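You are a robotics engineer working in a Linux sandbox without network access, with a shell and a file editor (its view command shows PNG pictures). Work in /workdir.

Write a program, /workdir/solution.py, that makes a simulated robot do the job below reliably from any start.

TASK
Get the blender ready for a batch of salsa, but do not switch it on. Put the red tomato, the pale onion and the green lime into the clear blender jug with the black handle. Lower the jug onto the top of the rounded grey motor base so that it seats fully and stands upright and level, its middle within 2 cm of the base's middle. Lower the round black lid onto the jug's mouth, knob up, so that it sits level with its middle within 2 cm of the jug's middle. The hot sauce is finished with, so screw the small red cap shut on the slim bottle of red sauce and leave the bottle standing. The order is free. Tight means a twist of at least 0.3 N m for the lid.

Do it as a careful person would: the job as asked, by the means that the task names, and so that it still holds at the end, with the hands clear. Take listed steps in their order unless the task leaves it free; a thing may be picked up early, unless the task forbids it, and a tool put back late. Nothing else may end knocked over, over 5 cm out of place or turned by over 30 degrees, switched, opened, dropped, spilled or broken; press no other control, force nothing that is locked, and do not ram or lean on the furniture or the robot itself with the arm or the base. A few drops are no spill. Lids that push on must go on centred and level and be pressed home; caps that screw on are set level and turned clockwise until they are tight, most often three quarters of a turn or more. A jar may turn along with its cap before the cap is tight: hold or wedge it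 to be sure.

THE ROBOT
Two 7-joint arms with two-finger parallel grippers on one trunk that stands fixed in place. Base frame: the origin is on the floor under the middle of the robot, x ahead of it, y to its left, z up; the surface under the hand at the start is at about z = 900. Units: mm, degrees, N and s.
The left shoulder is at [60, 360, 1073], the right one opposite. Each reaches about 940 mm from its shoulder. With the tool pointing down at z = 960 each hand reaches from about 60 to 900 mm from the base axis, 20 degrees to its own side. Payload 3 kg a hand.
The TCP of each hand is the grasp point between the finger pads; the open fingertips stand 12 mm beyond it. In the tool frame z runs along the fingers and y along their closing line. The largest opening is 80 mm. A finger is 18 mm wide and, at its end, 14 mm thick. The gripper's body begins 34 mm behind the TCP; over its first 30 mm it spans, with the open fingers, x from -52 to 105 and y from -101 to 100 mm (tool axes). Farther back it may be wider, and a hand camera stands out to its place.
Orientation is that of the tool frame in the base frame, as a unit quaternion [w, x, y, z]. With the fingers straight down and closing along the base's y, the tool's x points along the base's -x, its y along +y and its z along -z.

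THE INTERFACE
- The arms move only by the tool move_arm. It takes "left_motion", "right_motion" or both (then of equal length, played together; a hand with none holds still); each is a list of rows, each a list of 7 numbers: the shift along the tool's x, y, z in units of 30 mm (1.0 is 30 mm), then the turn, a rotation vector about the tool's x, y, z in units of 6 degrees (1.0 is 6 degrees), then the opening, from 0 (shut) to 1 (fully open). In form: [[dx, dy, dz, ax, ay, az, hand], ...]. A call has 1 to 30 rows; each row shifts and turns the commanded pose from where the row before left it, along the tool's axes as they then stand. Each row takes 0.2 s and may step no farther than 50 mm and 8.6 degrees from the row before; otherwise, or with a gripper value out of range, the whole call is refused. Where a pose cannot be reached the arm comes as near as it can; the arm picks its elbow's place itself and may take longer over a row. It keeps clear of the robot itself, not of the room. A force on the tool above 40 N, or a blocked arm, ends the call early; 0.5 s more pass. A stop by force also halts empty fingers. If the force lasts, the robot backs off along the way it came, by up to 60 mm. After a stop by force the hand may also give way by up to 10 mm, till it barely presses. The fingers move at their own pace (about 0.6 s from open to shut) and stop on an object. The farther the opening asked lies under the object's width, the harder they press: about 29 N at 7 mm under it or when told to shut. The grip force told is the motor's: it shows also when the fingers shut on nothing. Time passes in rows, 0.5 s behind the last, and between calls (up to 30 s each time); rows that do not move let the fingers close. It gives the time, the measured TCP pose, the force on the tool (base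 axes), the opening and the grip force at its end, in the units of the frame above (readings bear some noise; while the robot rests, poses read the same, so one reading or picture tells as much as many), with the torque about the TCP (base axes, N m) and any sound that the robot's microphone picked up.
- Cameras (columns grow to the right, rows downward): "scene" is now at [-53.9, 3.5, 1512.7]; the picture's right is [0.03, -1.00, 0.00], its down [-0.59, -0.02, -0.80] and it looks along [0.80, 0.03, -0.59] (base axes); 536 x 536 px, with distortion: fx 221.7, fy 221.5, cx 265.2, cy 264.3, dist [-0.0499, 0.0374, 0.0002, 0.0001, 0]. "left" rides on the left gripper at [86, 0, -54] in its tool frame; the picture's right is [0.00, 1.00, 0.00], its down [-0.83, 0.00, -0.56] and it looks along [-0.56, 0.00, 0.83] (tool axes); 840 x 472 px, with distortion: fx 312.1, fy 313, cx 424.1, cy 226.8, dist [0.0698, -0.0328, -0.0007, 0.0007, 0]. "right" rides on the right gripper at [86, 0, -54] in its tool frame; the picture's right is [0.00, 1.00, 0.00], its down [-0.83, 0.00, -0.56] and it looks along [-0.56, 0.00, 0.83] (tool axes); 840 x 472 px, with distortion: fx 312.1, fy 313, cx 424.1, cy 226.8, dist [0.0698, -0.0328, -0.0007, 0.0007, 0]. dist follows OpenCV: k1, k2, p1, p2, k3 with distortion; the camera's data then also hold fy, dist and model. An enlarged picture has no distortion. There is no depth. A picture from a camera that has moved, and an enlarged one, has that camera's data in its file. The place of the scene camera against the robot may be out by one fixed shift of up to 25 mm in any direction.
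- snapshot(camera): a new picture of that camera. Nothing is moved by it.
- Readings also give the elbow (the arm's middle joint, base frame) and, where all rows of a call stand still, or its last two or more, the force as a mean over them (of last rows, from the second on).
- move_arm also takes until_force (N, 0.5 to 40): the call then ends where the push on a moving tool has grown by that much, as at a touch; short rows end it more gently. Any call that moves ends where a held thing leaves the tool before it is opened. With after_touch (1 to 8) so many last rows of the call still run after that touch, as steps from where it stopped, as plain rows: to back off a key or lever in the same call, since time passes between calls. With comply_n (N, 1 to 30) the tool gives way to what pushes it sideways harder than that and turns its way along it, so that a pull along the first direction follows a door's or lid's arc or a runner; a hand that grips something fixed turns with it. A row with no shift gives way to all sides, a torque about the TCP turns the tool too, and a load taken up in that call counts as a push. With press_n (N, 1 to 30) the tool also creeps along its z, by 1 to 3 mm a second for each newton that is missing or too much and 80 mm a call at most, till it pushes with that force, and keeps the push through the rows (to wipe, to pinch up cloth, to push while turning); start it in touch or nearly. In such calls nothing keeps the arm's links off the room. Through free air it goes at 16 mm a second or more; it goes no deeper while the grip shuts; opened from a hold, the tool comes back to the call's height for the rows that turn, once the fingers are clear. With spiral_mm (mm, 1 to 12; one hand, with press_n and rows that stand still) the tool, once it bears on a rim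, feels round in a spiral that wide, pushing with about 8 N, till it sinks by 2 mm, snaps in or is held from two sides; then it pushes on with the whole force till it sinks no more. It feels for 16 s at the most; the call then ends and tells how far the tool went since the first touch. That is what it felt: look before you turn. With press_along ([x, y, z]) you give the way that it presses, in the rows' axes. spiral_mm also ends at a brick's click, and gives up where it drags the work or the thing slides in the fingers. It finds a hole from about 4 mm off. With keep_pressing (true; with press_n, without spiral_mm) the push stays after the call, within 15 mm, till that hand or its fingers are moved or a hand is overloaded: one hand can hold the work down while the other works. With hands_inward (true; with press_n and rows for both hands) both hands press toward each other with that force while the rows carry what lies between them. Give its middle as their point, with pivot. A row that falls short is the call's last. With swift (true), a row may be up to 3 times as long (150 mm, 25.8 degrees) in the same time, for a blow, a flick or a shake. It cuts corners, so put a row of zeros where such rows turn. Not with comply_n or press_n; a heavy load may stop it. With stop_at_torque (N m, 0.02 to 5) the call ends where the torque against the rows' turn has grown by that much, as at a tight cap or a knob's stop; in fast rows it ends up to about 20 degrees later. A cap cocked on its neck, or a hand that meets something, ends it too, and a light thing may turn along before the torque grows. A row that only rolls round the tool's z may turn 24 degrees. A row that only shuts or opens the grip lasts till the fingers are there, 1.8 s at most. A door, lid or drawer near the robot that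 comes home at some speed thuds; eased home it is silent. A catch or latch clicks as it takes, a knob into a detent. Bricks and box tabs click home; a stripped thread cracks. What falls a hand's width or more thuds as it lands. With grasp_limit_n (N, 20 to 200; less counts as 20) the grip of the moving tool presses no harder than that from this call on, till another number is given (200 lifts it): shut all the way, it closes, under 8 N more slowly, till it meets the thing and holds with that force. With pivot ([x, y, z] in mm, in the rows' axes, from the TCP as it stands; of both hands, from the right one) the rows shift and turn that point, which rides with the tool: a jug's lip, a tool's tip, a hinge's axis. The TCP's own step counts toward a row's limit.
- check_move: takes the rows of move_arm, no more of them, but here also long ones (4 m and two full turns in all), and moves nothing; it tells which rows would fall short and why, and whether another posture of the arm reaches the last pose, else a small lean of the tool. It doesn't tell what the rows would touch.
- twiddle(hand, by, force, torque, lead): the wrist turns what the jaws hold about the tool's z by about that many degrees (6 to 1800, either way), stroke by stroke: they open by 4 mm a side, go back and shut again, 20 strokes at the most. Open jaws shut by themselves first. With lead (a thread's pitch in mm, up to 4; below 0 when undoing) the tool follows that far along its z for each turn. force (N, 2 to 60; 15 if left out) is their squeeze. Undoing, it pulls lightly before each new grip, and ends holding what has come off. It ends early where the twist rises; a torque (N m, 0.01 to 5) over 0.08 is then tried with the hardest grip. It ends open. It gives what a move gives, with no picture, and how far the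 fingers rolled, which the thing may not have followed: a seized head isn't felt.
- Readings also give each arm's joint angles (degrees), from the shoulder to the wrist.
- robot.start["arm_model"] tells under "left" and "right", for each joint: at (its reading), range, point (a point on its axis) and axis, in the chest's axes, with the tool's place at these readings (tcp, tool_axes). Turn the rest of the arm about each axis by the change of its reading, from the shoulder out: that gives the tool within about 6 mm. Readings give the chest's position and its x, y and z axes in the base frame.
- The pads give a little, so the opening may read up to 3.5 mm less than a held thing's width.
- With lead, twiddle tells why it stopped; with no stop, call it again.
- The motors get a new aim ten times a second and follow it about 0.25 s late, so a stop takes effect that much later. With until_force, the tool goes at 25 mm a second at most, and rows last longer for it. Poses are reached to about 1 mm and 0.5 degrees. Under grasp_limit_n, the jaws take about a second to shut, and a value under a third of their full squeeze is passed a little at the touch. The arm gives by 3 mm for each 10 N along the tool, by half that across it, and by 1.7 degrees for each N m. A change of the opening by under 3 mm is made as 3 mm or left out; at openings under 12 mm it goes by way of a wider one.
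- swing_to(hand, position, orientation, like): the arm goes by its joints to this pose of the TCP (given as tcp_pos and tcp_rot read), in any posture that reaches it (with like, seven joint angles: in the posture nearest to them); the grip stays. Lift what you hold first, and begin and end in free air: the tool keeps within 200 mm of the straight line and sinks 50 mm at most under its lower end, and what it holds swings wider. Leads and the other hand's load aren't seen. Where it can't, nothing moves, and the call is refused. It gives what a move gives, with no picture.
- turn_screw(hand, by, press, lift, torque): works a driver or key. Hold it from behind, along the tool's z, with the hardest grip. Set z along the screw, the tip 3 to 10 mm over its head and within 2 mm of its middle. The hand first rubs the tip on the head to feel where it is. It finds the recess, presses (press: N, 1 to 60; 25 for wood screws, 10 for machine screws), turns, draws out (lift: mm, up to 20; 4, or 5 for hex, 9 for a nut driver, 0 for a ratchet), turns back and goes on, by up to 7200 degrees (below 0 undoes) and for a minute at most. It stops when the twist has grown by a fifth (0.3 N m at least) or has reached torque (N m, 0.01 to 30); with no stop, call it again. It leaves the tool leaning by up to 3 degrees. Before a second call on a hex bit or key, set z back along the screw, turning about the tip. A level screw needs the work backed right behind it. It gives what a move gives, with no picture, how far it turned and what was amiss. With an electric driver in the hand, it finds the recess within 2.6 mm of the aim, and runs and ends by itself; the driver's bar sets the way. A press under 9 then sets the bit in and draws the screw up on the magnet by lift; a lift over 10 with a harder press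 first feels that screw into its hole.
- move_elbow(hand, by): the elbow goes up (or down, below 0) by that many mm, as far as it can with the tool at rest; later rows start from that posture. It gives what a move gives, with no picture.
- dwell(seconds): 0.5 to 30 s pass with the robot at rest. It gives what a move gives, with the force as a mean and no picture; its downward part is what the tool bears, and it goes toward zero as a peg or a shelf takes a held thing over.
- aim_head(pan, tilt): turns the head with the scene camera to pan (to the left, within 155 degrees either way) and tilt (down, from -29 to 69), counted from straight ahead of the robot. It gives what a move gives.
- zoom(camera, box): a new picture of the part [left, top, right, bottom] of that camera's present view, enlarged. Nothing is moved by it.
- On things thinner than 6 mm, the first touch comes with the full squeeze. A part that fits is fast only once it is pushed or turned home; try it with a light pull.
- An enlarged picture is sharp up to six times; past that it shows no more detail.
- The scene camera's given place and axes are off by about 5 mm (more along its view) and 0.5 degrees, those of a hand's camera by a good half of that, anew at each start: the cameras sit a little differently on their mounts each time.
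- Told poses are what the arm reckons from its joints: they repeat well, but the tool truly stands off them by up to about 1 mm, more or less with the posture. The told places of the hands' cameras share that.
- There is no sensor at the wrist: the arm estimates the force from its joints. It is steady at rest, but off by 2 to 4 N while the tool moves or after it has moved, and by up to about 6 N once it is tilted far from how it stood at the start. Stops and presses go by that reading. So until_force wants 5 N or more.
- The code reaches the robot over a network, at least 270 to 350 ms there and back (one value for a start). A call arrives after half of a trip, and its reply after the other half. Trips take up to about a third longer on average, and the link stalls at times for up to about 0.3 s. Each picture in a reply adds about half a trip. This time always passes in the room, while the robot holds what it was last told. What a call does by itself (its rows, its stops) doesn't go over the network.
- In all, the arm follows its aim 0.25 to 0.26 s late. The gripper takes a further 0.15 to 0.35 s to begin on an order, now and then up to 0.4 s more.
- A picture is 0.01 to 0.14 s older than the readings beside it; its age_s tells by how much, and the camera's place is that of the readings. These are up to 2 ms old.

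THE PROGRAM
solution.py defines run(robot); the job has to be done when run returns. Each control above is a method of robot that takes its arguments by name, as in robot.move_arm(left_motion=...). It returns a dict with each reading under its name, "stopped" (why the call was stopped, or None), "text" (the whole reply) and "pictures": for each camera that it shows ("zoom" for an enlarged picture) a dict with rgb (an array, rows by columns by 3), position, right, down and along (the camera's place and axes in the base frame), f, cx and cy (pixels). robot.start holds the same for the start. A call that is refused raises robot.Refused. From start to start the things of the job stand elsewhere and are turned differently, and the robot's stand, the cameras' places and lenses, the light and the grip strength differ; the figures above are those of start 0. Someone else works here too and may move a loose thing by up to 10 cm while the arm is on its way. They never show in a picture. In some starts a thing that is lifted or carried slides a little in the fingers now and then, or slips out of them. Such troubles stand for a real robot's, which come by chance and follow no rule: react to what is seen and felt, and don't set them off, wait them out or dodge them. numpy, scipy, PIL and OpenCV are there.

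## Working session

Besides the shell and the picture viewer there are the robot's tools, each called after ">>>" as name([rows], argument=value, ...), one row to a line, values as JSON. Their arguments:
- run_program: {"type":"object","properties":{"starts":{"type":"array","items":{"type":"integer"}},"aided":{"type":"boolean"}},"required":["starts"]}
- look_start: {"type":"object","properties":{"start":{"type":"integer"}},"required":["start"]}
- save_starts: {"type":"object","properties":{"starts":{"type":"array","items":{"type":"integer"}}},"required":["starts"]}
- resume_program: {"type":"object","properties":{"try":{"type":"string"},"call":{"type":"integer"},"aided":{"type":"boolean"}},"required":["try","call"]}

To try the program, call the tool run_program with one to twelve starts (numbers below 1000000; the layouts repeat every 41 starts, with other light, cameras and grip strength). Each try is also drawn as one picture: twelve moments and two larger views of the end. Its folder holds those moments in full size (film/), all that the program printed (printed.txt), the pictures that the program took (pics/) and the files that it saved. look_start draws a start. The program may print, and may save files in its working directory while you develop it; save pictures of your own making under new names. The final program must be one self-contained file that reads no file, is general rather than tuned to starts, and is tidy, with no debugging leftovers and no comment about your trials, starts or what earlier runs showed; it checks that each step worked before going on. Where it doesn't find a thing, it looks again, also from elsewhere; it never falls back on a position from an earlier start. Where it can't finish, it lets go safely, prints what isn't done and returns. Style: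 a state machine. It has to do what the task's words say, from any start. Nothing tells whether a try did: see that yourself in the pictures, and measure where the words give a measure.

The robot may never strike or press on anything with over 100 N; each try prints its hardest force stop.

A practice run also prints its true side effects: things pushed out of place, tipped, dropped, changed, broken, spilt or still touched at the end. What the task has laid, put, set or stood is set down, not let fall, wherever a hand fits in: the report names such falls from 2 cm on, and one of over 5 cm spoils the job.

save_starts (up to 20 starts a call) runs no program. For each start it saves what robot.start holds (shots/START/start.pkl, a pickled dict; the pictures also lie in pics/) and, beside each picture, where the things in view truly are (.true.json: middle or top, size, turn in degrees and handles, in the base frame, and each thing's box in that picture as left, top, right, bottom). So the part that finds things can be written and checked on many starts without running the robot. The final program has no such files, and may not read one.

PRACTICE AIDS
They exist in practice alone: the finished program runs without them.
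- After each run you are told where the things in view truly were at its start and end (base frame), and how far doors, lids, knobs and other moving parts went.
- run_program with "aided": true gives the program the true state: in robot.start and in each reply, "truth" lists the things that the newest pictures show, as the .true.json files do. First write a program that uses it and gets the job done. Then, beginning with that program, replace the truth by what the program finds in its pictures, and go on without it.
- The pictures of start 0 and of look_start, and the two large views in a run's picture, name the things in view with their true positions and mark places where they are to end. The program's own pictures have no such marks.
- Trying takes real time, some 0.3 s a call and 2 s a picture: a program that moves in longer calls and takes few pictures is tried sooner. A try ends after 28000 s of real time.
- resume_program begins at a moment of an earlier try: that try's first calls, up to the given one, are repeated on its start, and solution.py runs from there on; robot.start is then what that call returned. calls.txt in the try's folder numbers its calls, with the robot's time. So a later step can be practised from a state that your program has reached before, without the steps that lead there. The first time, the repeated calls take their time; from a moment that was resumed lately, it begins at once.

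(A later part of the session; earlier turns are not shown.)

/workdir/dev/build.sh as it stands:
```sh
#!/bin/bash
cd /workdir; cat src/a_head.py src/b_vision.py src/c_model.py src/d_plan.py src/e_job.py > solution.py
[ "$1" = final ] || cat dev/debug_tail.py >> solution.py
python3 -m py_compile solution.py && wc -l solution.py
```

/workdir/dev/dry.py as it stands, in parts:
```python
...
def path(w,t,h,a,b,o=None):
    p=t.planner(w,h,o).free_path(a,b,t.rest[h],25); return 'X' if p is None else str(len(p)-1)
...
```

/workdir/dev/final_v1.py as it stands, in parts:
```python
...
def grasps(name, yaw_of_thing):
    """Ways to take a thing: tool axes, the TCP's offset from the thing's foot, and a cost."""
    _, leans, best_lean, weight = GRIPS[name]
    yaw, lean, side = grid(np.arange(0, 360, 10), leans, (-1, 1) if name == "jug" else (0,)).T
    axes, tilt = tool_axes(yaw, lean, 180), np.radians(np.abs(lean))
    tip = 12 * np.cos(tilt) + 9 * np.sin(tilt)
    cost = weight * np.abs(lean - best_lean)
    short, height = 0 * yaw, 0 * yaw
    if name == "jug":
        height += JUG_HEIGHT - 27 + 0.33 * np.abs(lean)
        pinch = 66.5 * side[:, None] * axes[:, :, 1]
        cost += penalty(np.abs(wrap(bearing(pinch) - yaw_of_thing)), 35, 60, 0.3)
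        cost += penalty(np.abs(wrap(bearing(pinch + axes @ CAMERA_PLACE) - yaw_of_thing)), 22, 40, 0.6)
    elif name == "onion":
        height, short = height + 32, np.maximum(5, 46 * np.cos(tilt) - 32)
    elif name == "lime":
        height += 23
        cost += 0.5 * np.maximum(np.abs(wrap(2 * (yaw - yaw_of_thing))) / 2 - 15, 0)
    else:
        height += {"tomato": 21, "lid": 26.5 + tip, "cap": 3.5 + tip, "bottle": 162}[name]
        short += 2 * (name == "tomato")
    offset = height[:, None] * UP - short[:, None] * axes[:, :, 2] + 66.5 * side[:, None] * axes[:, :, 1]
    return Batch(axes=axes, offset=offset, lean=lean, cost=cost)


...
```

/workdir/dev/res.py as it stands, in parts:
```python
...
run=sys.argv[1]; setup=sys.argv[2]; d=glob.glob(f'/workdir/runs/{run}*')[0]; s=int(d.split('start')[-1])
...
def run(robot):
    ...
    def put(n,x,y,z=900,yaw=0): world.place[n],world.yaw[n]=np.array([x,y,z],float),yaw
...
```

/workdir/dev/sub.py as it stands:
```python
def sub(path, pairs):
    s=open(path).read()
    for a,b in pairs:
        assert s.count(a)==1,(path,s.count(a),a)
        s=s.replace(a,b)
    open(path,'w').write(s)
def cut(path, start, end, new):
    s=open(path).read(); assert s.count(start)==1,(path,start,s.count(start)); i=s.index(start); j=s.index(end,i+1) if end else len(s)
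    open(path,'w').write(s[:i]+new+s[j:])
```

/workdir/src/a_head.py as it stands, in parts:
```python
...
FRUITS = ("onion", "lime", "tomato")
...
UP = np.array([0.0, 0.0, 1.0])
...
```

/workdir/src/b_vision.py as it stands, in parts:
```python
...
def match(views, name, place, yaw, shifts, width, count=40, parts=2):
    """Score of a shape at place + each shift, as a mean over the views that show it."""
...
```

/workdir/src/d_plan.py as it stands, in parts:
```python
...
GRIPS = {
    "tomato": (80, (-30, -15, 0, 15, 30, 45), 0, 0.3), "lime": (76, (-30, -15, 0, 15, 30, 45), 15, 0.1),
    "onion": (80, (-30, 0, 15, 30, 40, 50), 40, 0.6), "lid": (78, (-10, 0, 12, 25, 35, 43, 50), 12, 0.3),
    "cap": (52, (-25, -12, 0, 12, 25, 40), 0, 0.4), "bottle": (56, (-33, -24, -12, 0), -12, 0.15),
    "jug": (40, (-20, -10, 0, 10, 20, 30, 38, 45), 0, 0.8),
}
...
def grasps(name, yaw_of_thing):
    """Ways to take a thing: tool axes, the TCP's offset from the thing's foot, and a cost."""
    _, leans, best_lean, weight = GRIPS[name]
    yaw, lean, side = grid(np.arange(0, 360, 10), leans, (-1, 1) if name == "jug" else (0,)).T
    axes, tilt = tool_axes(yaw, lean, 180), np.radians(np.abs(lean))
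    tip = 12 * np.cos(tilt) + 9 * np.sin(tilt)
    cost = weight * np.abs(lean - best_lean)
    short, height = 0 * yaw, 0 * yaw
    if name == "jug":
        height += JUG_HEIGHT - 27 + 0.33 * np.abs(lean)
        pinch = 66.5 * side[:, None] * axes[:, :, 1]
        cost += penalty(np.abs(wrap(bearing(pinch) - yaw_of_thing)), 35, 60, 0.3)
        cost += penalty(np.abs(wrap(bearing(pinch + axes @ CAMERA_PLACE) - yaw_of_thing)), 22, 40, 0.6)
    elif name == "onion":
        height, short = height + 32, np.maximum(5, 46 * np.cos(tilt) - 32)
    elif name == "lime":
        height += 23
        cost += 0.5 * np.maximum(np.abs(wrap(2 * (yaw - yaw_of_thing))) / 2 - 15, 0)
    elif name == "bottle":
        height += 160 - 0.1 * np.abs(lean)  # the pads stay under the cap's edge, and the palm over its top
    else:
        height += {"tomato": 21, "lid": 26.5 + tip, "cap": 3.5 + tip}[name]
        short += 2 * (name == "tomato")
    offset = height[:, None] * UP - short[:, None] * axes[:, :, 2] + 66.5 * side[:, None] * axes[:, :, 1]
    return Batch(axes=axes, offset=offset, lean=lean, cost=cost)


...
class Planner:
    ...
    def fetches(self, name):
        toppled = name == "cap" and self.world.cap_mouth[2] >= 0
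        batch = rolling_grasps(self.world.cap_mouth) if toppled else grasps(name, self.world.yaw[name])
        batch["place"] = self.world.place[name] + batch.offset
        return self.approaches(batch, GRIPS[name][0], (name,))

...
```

```bash
cd /workdir; cat > dev/bot.sh <<'E'
#!/bin/bash
awk '/PLAN.*bottle -> (home|counter)/{p=1; w=$7; l=$12} p&&/GRASP/{g=1; next} g&&/move_arm/{match($0,/op [0-9.]* gf [0-9.]*/); o=substr($0,RSTART,RLENGTH); g=0} p&&/SEE slide/{match($0,/drop [-0-9.]*/); t=t" "substr($0,RSTART+5,RLENGTH-5)"/"$NF} p&&/RELEASE|RECOVER/{print w,l,o,"drop/tilt",t,$NF; p=0; t=""} /TROUBLE/{print}' $1/log.txt
E
chmod +x dev/bot.sh; dev/bot.sh $(ls -d runs/*start2059 | tail -1)
```

```text
home -12.0 op 21.8 gf 24.9 drop/tilt  -0.5/0 -0.5/1 0.0/0 -0.5/0 -0.5/0 RELEASE
home 0.0 op 21.4 gf 25.3 drop/tilt  0.0/0 2.0/1 0.0/0 0.0/0 0.0/0 RELEASE
home -24.0 op 21.8 gf 24.4 drop/tilt  0.5/0 0.0/0 0.5/0 0.0/0 RELEASE
home -33.0 op 21.8 gf 24.8 drop/tilt  -0.5/1 0.0/1 -0.5/0 0.0/0 0.0/0 RELEASE
home -12.0 op 21.8 gf 25.3 drop/tilt  0.5/0 3.0/2 3.5/1 3.5/2 3.5/2 RELEASE
139  717.5 TROUBLE release the bottle is not where it was expected
150  737.4 TROUBLE reach the bottle is not where it was expected
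home -12.0 op 21.8 gf 25.3 drop/tilt  RECOVER
160  754.0 TROUBLE reach the bottle is not where it was expected
home -12.0 op 21.8 gf 25.3 drop/tilt  RECOVER
170  772.0 TROUBLE reach the bottle is not where it was expected
home -12.0 op 21.8 gf 25.3 drop/tilt  RECOVER
180  789.8 TROUBLE reach the bottle is not where it was expected
home -12.0 op 21.8 gf 25.3 drop/tilt  RECOVER
193  814.8 TROUBLE reach the bottle is not where it was expected
home -12.0 op 21.8 gf 25.3 drop/tilt  RECOVER
206  838.0 TROUBLE reach the bottle is not where it was expected
home -12.0 op 21.8 gf 25.3 drop/tilt  RECOVER
216  856.0 TROUBLE reach the bottle is not where it was expected
home -12.0 op 21.8 gf 25.3 drop/tilt  RECOVER
226  874.1 TROUBLE reach the bottle is not where it was expected
home -12.0 op 21.8 gf 25.3 drop/tilt  RECOVER
239  898.1 TROUBLE reach the bottle is not where it was expected
home -12.0 op 21.8 gf 25.3 drop/tilt  RECOVER
251  917.7 TROUBLE reach the bottle is not where it was expected
home -12.0 op 21.8 gf 25.3 drop/tilt  RECOVER
261  935.8 TROUBLE reach the bottle is not where it was expected
home -12.0 op 21.8 gf 25.3 drop/tilt  RECOVER
271  953.8 TROUBLE reach the bottle is not where it was expected
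home -12.0 op 21.8 gf 25.3 drop/tilt  RECOVER
284  978.0 TROUBLE reach the bottle is not where it was expected
home -12.0 op 21.8 gf 25.3 drop/tilt  RECOVER
294  996.0 TROUBLE reach the bottle is not where it was expected
home -12.0 op 21.8 gf 25.3 drop/tilt  RECOVER
307 1020.0 TROUBLE reach the bottle is not where it was expected
home -12.0 op 21.8 gf 25.3 drop/tilt  RECOVER
317 1038.9 TROUBLE reach the bottle is not where it was expected
home -12.0 op 21.8 gf 25.3 drop/tilt  RECOVER
327 1057.1 TROUBLE reach the bottle is not where it was expected
home -12.0 op 21.8 gf 25.3 drop/tilt  RECOVER
341 1082.9 TROUBLE reach the bottle is not where it was expected
home -12.0 op 21.8 gf 25.3 drop/tilt  RECOVER
355 1108.7 TROUBLE reach the bottle is not where it was expected
home -12.0 op 21.8 gf 25.3 drop/tilt  RECOVER
367 1127.6 TROUBLE reach the bottle is not where it was expected
home 0.0 op 21.8 gf 25.3 drop/tilt  RECOVER
389 1159.2 TROUBLE reach the bottle is not where it was expected
home -24.0 op 21.8 gf 25.3 drop/tilt  RECOVER
404 1188.4 TROUBLE reach the bottle is not where it was expected
home -24.0 op 21.8 gf 25.3 drop/tilt  RECOVER
418 1216.7 TROUBLE reach the bottle is not where it was expected
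home -24.0 op 21.8 gf 25.3 drop/tilt  RECOVER
432 1243.6 TROUBLE reach the bottle is not where it was expected
home -24.0 op 21.8 gf 25.3 drop/tilt  RECOVER
447 1272.2 TROUBLE reach the bottle is not where it was expected
home -24.0 op 21.8 gf 25.3 drop/tilt  RECOVER
458 1293.0 TROUBLE reach the bottle is not where it was expected
home -24.0 op 21.8 gf 25.3 drop/tilt  RECOVER
469 1313.2 TROUBLE reach the bottle is not where it was expected
home -24.0 op 21.8 gf 25.3 drop/tilt  RECOVER
481 1334.9 TROUBLE reach the bottle is not where it was expected
home -24.0 op 21.8 gf 25.3 drop/tilt  RECOVER
493 1356.6 TROUBLE reach the bottle is not where it was expected
home -24.0 op 21.8 gf 25.3 drop/tilt  RECOVER
505 1378.7 TROUBLE reach the bottle is not where it was expected
home -24.0 op 21.8 gf 25.3 drop/tilt  RECOVER
522 1407.8 TROUBLE reach the bottle is not where it was expected
home -33.0 op 21.8 gf 25.3 drop/tilt  RECOVER
533 1428.6 TROUBLE reach the bottle is not where it was expected
home -33.0 op 21.8 gf 25.3 drop/tilt  RECOVER
543 1447.8 TROUBLE reach the bottle is not where it was expected
home -33.0 op 21.8 gf 25.3 drop/tilt  RECOVER
557 1474.2 TROUBLE reach the bottle is not where it was expected
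home -33.0 op 21.8 gf 25.3 drop/tilt  RECOVER
572 1500.8 TROUBLE reach the bottle is not where it was expected
home -33.0 op 21.8 gf 25.3 drop/tilt  RECOVER
583 1521.4 TROUBLE reach the bottle is not where it was expected
home -33.0 op 21.8 gf 25.3 drop/tilt  RECOVER
593 1542.2 TROUBLE reach the bottle is not where it was expected
home -33.0 op 21.8 gf 25.3 drop/tilt  RECOVER
603 1562.3 TROUBLE reach the bottle is not where it was expected
home -33.0 op 21.8 gf 25.3 drop/tilt  RECOVER
616 1588.5 TROUBLE reach the bottle is not where it was expected
home -33.0 op 21.8 gf 25.3 drop/tilt  RECOVER
626 1607.8 TROUBLE reach the bottle is not where it was expected
home -33.0 op 21.8 gf 25.3 drop/tilt  RECOVER
638 1627.0 TROUBLE reach the bottle is not where it was expected
home -12.0 op 21.8 gf 25.3 drop/tilt  RECOVER
651 1651.2 TROUBLE reach the bottle is not where it was expected
home -12.0 op 21.8 gf 25.3 drop/tilt  RECOVER
661 1669.4 TROUBLE reach the bottle is not where it was expected
home -12.0 op 21.8 gf 25.3 drop/tilt  RECOVER
671 1687.6 TROUBLE reach the bottle is not where it was expected
home -12.0 op 21.8 gf 25.3 drop/tilt  RECOVER
681 1706.1 TROUBLE reach the bottle is not where it was expected
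home -12.0 op 21.8 gf 25.3 drop/tilt  RECOVER
691 1724.2 TROUBLE reach the bottle is not where it was expected
home -12.0 op 21.8 gf 25.3 drop/tilt  RECOVER
701 1742.6 TROUBLE reach the bottle is not where it was expected
home -12.0 op 21.8 gf 25.3 drop/tilt  RECOVER
711 1760.7 TROUBLE reach the bottle is not where it was expected
home -12.0 op 21.8 gf 25.3 drop/tilt  RECOVER
721 1779.8 TROUBLE reach the bottle is not where it was expected
home -12.0 op 21.8 gf 25.3 drop/tilt  RECOVER
731 1799.2 TROUBLE reach the bottle is not where it was expected
home -12.0 op 21.8 gf 25.3 drop/tilt  RECOVER
746 1824.2 TROUBLE reach the bottle is not where it was expected
home -12.0 op 21.8 gf 25.3 drop/tilt  RECOVER
756 1842.4 TROUBLE reach the bottle is not where it was expected
home -12.0 op 21.8 gf 25.3 drop/tilt  RECOVER
769 1866.7 TROUBLE reach the bottle is not where it was expected
home -12.0 op 21.8 gf 25.3 drop/tilt  RECOVER
779 1884.8 TROUBLE reach the bottle is not where it was expected
home -12.0 op 21.8 gf 25.3 drop/tilt  RECOVER
792 1908.1 TROUBLE reach the bottle is not where it was expected
home -12.0 op 21.8 gf 25.3 drop/tilt  RECOVER
805 1931.8 TROUBLE reach the bottle is not where it was expected
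home -12.0 op 21.8 gf 25.3 drop/tilt  RECOVER
818 1955.4 TROUBLE reach the bottle is not where it was expected
home -12.0 op 21.8 gf 25.3 drop/tilt  RECOVER
831 1979.7 TROUBLE reach the bottle is not where it was expected
home -12.0 op 21.8 gf 25.3 drop/tilt  RECOVER
841 1998.6 TROUBLE reach the bottle is not where it was expected
home -12.0 op 21.8 gf 25.3 drop/tilt  RECOVER
854 2022.5 TROUBLE reach the bottle is not where it was expected
home -12.0 op 21.8 gf 25.3 drop/tilt  RECOVER
866 2042.3 TROUBLE reach the bottle is not where it was expected
home 0.0 op 21.8 gf 25.3 drop/tilt  RECOVER
888 2074.8 TROUBLE reach the bottle is not where it was expected
home -24.0 op 21.8 gf 25.3 drop/tilt  RECOVER
900 2095.3 TROUBLE reach the bottle is not where it was expected
home -24.0 op 21.8 gf 25.3 drop/tilt  RECOVER
915 2123.0 TROUBLE reach the bottle is not where it was expected
home -24.0 op 21.8 gf 25.3 drop/tilt  RECOVER
926 2142.7 TROUBLE reach the bottle is not where it was expected
home -24.0 op 21.8 gf 25.3 drop/tilt  RECOVER
937 2162.4 TROUBLE reach the bottle is not where it was expected
home -24.0 op 21.8 gf 25.3 drop/tilt  RECOVER
949 2183.0 TROUBLE reach the bottle is not where it was expected
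home -24.0 op 21.8 gf 25.3 drop/tilt  RECOVER
961 2204.4 TROUBLE reach the bottle is not where it was expected
home -24.0 op 21.8 gf 25.3 drop/tilt  RECOVER
973 2224.5 TROUBLE reach the bottle is not where it was expected
home -24.0 op 21.8 gf 25.3 drop/tilt  RECOVER
985 2244.2 TROUBLE reach the bottle is not where it was expected
home -24.0 op 21.8 gf 25.3 drop/tilt  RECOVER
997 2264.6 TROUBLE reach the bottle is not where it was expected
home -24.0 op 21.8 gf 25.3 drop/tilt  RECOVER
1010 2287.3 TROUBLE reach the bottle is not where it was expected
home -33.0 op 21.8 gf 25.3 drop/tilt  RECOVER
1021 2307.4 TROUBLE reach the bottle is not where it was expected
home -33.0 op 21.8 gf 25.3 drop/tilt  RECOVER
1036 2335.3 TROUBLE reach the bottle is not where it was expected
home -33.0 op 21.8 gf 25.3 drop/tilt  RECOVER
1047 2357.3 TROUBLE reach the bottle is not where it was expected
home -33.0 op 21.8 gf 25.3 drop/tilt  RECOVER
1058 2378.6 TROUBLE reach the bottle is not where it was expected
home -33.0 op 21.8 gf 25.3 drop/tilt  RECOVER
1070 2400.1 TROUBLE reach the bottle is not where it was expected
home -33.0 op 21.8 gf 25.3 drop/tilt  RECOVER
1085 2428.0 TROUBLE reach the bottle is not where it was expected
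home -33.0 op 21.8 gf 25.3 drop/tilt  RECOVER
1100 2458.4 TROUBLE reach the bottle is not where it was expected
home -33.0 op 21.8 gf 25.3 drop/tilt  RECOVER
1115 2488.4 TROUBLE reach the bottle is not where it was expected
home -33.0 op 21.8 gf 25.3 drop/tilt  RECOVER
1130 2516.2 TROUBLE reach the bottle is not where it was expected
home -33.0 op 21.8 gf 25.3 drop/tilt  RECOVER
1143 2538.5 TROUBLE reach the bottle is not where it was expected
home -12.0 op 21.8 gf 25.3 drop/tilt  RECOVER
1153 2557.2 TROUBLE reach the bottle is not where it was expected
home -12.0 op 21.8 gf 25.3 drop/tilt  RECOVER
1166 2581.2 TROUBLE reach the bottle is not where it was expected
home -12.0 op 21.8 gf 25.3 drop/tilt  RECOVER
1176 2600.0 TROUBLE reach the bottle is not where it was expected
home -12.0 op 21.8 gf 25.3 drop/tilt  RECOVER
1189 2624.7 TROUBLE reach the bottle is not where it was expected
home -12.0 op 21.8 gf 25.3 drop/tilt  RECOVER
1202 2648.3 TROUBLE reach the bottle is not where it was expected
home -12.0 op 21.8 gf 25.3 drop/tilt  RECOVER
1212 2666.3 TROUBLE reach the bottle is not where it was expected
home -12.0 op 21.8 gf 25.3 drop/tilt  RECOVER
1225 2691.8 TROUBLE reach the bottle is not where it was expected
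home -12.0 op 21.8 gf 25.3 drop/tilt  RECOVER
1235 2710.0 TROUBLE reach the bottle is not where it was expected
home -12.0 op 21.8 gf 25.3 drop/tilt  RECOVER
1245 2728.2 TROUBLE reach the bottle is not where it was expected
home -12.0 op 21.8 gf 25.3 drop/tilt  RECOVER
1257 2748.0 TROUBLE reach the bottle is not where it was expected
home -12.0 op 21.8 gf 25.3 drop/tilt  RECOVER
1267 2766.3 TROUBLE reach the bottle is not where it was expected
home -12.0 op 21.8 gf 25.3 drop/tilt  RECOVER
1280 2790.4 TROUBLE reach the bottle is not where it was expected
home -12.0 op 21.8 gf 25.3 drop/tilt  RECOVER
1290 2808.7 TROUBLE reach the bottle is not where it was expected
home -12.0 op 21.8 gf 25.3 drop/tilt  RECOVER
1300 2827.5 TROUBLE reach the bottle is not where it was expected
home -12.0 op 21.8 gf 25.3 drop/tilt  RECOVER
1315 2854.4 TROUBLE reach the bottle is not where it was expected
home -12.0 op 21.8 gf 25.3 drop/tilt  RECOVER
1325 2873.2 TROUBLE reach the bottle is not where it was expected
home -12.0 op 21.8 gf 25.3 drop/tilt  RECOVER
1335 2892.3 TROUBLE reach the bottle is not where it was expected
home -12.0 op 21.8 gf 25.3 drop/tilt  RECOVER
1345 2912.3 TROUBLE reach the bottle is not where it was expected
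home -12.0 op 21.8 gf 25.3 drop/tilt  RECOVER
1355 2932.3 TROUBLE reach the bottle is not where it was expected
home -12.0 op 21.8 gf 25.3 drop/tilt  RECOVER
1381 2974.1 TROUBLE reach the bottle is not where it was expected
home -24.0 op 21.8 gf 25.3 drop/tilt  RECOVER
1396 3003.1 TROUBLE reach the bottle is not where it was expected
home -24.0 op 21.8 gf 25.3 drop/tilt  RECOVER
1407 3024.3 TROUBLE reach the bottle is not where it was expected
home -24.0 op 21.8 gf 25.3 drop/tilt  RECOVER
1421 3052.5 TROUBLE reach the bottle is not where it was expected
home -24.0 op 21.8 gf 25.3 drop/tilt  RECOVER
1436 3081.2 TROUBLE reach the bottle is not where it was expected
home -24.0 op 21.8 gf 25.3 drop/tilt  RECOVER
1451 3110.2 TROUBLE reach the bottle is not where it was expected
home -24.0 op 21.8 gf 25.3 drop/tilt  RECOVER
1466 3138.2 TROUBLE reach the bottle is not where it was expected
home -24.0 op 21.8 gf 25.3 drop/tilt  RECOVER
1480 3165.9 TROUBLE reach the bottle is not where it was expected
home -24.0 op 21.8 gf 25.3 drop/tilt  RECOVER
1491 3186.9 TROUBLE reach the bottle is not where it was expected
home -24.0 op 21.8 gf 25.3 drop/tilt  RECOVER
1506 3214.6 TROUBLE reach the bottle is not where it was expected
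home -24.0 op 21.8 gf 25.3 drop/tilt  RECOVER
1525 3245.6 TROUBLE reach the bottle is not where it was expected
home -33.0 op 21.8 gf 25.3 drop/tilt  RECOVER
1540 3275.3 TROUBLE reach the bottle is not where it was expected
home -33.0 op 21.8 gf 25.3 drop/tilt  RECOVER
1552 3298.0 TROUBLE reach the bottle is not where it was expected
home -33.0 op 21.8 gf 25.3 drop/tilt  RECOVER
1563 3318.9 TROUBLE reach the bottle is not where it was expected
home -33.0 op 21.8 gf 25.3 drop/tilt  RECOVER
1577 3345.8 TROUBLE reach the bottle is not where it was expected
home -33.0 op 21.8 gf 25.3 drop/tilt  RECOVER
1592 3375.5 TROUBLE reach the bottle is not where it was expected
home -33.0 op 21.8 gf 25.3 drop/tilt  RECOVER
1607 3404.9 TROUBLE reach the bottle is not where it was expected
home -33.0 op 21.8 gf 25.3 drop/tilt  RECOVER
1619 3427.3 TROUBLE reach the bottle is not where it was expected
home -33.0 op 21.8 gf 25.3 drop/tilt  RECOVER
1630 3448.4 TROUBLE reach the bottle is not where it was expected
home -33.0 op 21.8 gf 25.3 drop/tilt  RECOVER
1644 3475.7 TROUBLE reach the bottle is not where it was expected
home -33.0 op 21.8 gf 25.3 drop/tilt  RECOVER
1657 3497.8 TROUBLE reach the bottle is not where it was expected
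home -12.0 op 21.8 gf 25.3 drop/tilt  RECOVER
1670 3522.3 TROUBLE reach the bottle is not where it was expected
home -12.0 op 21.8 gf 25.3 drop/tilt  RECOVER
1680 3541.7 TROUBLE reach the bottle is not where it was expected
home -12.0 op 21.8 gf 25.3 drop/tilt  RECOVER
1693 3565.3 TROUBLE reach the bottle is not where it was expected
home -12.0 op 21.8 gf 25.3 drop/tilt  RECOVER
1706 3590.6 TROUBLE reach the bottle is not where it was expected
home -12.0 op 21.8 gf 25.3 drop/tilt  RECOVER
1719 3615.5 TROUBLE reach the bottle is not where it was expected
home -12.0 op 21.8 gf 25.3 drop/tilt  RECOVER
1732 3638.7 TROUBLE reach the bottle is not where it was expected
home -12.0 op 21.8 gf 25.3 drop/tilt  RECOVER
1745 3664.8 TROUBLE reach the bottle is not where it was expected
home -12.0 op 21.8 gf 25.3 drop/tilt  RECOVER
1759 3692.9 TROUBLE reach the bottle is not where it was expected
home -12.0 op 21.8 gf 25.3 drop/tilt  RECOVER
1773 3719.5 TROUBLE reach the bottle is not where it was expected
home -12.0 op 21.8 gf 25.3 drop/tilt  RECOVER
```

```bash
cd /workdir; sed -n '/^13[5-9] /p' runs/055_start2059/log.txt | sed 's/ q \[[^]]*\]//; s/   */ /g' | cut -c1-120; python3 - <<'E'
import sys; sys.path.insert(0,'dev')
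from sub import sub
sub('src/d_plan.py',[
('''    elif name == "bottle":
        height += 160 - 0.1 * np.abs(lean)  # the pads stay under the cap's edge, and the palm over its top
    else:
        height += {"tomato": 21, "lid": 26.5 + tip, "cap": 3.5 + tip}[name]
''','''    else:
        height += {"tomato": 21, "lid": 26.5 + tip, "cap": 3.5 + tip, "bottle": 162}[name]
'''),
('''        batch["place"] = self.world.place[name] + batch.offset
''','''        if name == "bottle" and "cap" not in self.world.place:
            batch["offset"] = batch.offset + 11 * UP  # by the cap: just under it, a pad can jam on its edge
        batch["place"] = self.world.place[name] + batch.offset
'''),
])
E
cat > /tmp/setup.txt <<'E'
put('bottle',436.8,0.8); put('base',615,-158); put('jug',615,-159,1050,171); put('lid',615,-159,1243)
job.done={'jug','lid','cap','screw',*FRUITS}; job.steps=['home']
spots=[(590,-300),(440,0),(480,100),(450,-150)]
globals()['MOST_TRIES']=3; job.report=lambda:'end'
for i in range(15):
    lean=(-12,0,-24,-33,-12)[i%5]
    GRIPS['bottle']=(56,(lean,),-12,0.15)
    job.home=np.array([*spots[i%4],900.]); job.done.discard('home'); job.tries.clear()
    job.run()
    if job.tries['recover']>=3 or 'bottle' not in world.place: break
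return
E
python3 dev/res.py 051 "$(cat /tmp/setup.txt)"
```

```text
135 709.7 SEE slide cap on 0.77 drop 3.5 belief err [-2.3 -2.4 4.4] tilt 2
136 713.6 move_arm right [ 590.1 -310.3 1061.6] op 21.8 gf 25.0 F [ 0.5 0.5 -0.4] stopped in row 10 (right hand): the fo
136 713.6 RELEASE
137 715.2 move_arm right [ 590.2 -310.4 1061.4] op 55.4 gf 0.2 F [0.2 0.3 0.3] 
138 717.5 move_arm right [ 579.1 -317.4 1120.5] op 55.8 gf 0.1 F [ 3. -2.1 -1. ] ['heard: thud']
139 717.5 SEE cap on 0.00 at [ 565.6 -330. 900. ] moved [-24.4 -20. 0. ] err [ 5.6 -57. 10. ] tilt 90
139 717.5 TROUBLE release the bottle is not where it was expected
139 717.5 RECOVER
139 717.5 SURVEY
1735 solution.py
```

>>> resume_program(try="051_start2059", call=246, aided=true)

```text
start 2059: the program ran to its end; ended at 1154 s after 417 calls; force stops 0; side effects: hot sauce was pushed out of place; picture: runs/056_start2059/film.png
truly, at the start (base frame, mm): tomato middle [520.0, -314.0, 925.0], turned 90.0 degrees; blender jug middle [681.0, 138.0, 1003.0], turned -90.0 degrees; onion middle [429.0, -55.0, 939.0], turned -81.0 degrees; lime middle [446.0, -176.0, 923.0], turned -168.0 degrees; blender middle [615.0, -158.0, 975.0], turned -74.0 degrees; blender lid middle [525.0, 137.0, 919.0], turned 1.0 degrees; hot sauce bottle middle [597.0, -316.0, 991.0], turned 61.0 degrees; blender drive middle [615.0, -158.0, 1046.0], turned to -0.0 degrees (shut 0.0, open 180.0); blender speed dial middle [526.0, -184.0, 985.0], turned to 0.0 degrees (shut 0.0, open 120.0); microwave time dial middle [433.0, 312.0, 1057.0], turned to 0.0 degrees (shut 0.0, open 330.0)
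truly, at the end (base frame, mm): tomato middle [642.0, -170.0, 1166.0], turned -90.0 degrees; blender jug middle [591.0, -155.0, 1153.0], turned 171.0 degrees; onion middle [625.0, -133.0, 1121.0], turned 101.0 degrees; lime middle [597.0, -191.0, 1129.0], turned -16.0 degrees; blender middle [615.0, -158.0, 975.0], turned -74.0 degrees; blender lid middle [615.0, -159.0, 1262.0], turned 4.0 degrees; hot sauce bottle middle [479.0, 99.0, 991.0], turned -164.0 degrees; microwave time dial middle [433.0, 312.0, 1057.0], turned to 0.0 degrees (shut 0.0, open 330.0); lid middle [479.0, 99.0, 1078.0], turned 161.0 degrees; microwave door middle [458.0, 556.0, 1051.0], turned to 0.0 degrees (shut 0.0, open 100.0)
truly, parts that move: blender drive turns from 0 (shut) to 180 (open) degrees: -0 at the start, -0 to -0 on the way, 0 at the end; blender speed dial turns from 0 (shut) to 120 (open) degrees: 0 at the start, 0 to 0 on the way, 0 at the end; microwave time dial turns from 0 (shut) to 330 (open) degrees: 0 at the start, 0 to 0 on the way, 0 at the end; microwave door turns from 0 (shut) to 100 (open) degrees: 0 at the start, 0 to 0 on the way, 0 at the end; microwave start button slides from 0 (shut) to 2 (open) mm: -0 at the start, -0 to -0 on the way, -0 at the end; microwave stop button slides from 0 (shut) to 2 (open) mm: -0 at the start, -0 to -0 on the way, -0 at the end
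```

```bash
cd /workdir; dev/bot.sh $(ls -d runs/*start2059 | tail -1) | head -30
```

```text
home -12.0 op 27.2 gf 24.5 drop/tilt  -3.0/0 -2.5/0 0.5/1 -2.5/0 -2.5/0 RELEASE
home 0.0 op 26.9 gf 24.7 drop/tilt  0.5/0 0.5/0 1.5/0 1.5/0 1.5/0 RELEASE
home -24.0 op 26.9 gf 25.5 drop/tilt  2.0/0 1.0/0 1.5/0 1.5/0 RELEASE
home -33.0 op 26.9 gf 24.9 drop/tilt  1.5/1 1.5/1 1.0/0 2.0/0 RELEASE
home -12.0 op 26.9 gf 25.0 drop/tilt  1.0/0 1.5/0 1.0/0 2.0/0 2.0/0 RELEASE
home -12.0 op 26.9 gf 25.2 drop/tilt  -2.5/1 -2.5/1 1.0/0 -2.0/0 -2.0/0 RELEASE
home 0.0 op 27.2 gf 25.0 drop/tilt  0.5/1 -0.5/1 1.0/1 1.0/1 RELEASE
home -24.0 op 26.9 gf 24.9 drop/tilt  1.5/0 1.0/1 1.5/0 1.5/0 1.5/0 RELEASE
home -33.0 op 26.9 gf 25.6 drop/tilt  1.0/1 1.0/0 0.5/0 2.0/1 1.5/1 RELEASE
home -12.0 op 26.5 gf 25.0 drop/tilt  -3.0/1 -2.5/0 -2.5/1 -1.5/0 -2.0/0 RELEASE
home -12.0 op 26.5 gf 25.2 drop/tilt  0.5/0 1.5/1 0.5/0 0.0/0 RELEASE
home 0.0 op 26.9 gf 25.1 drop/tilt  1.5/1 1.5/0 1.0/0 1.0/0 1.0/0 RELEASE
home -24.0 op 26.9 gf 25.2 drop/tilt  1.5/1 2.5/0 2.0/0 2.0/0 RELEASE
home -33.0 op 26.9 gf 25.0 drop/tilt  2.0/1 1.5/1 1.0/0 1.5/1 1.5/1 RELEASE
home -12.0 op 27.2 gf 25.1 drop/tilt  1.0/0 1.0/0 0.5/1 0.5/1 RELEASE
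```

```bash
cd /workdir; dev/build.sh final; awk 'length>130' solution.py | wc -l; cp solution.py dev/final_v2.py
```

```text
1662 solution.py
0
```

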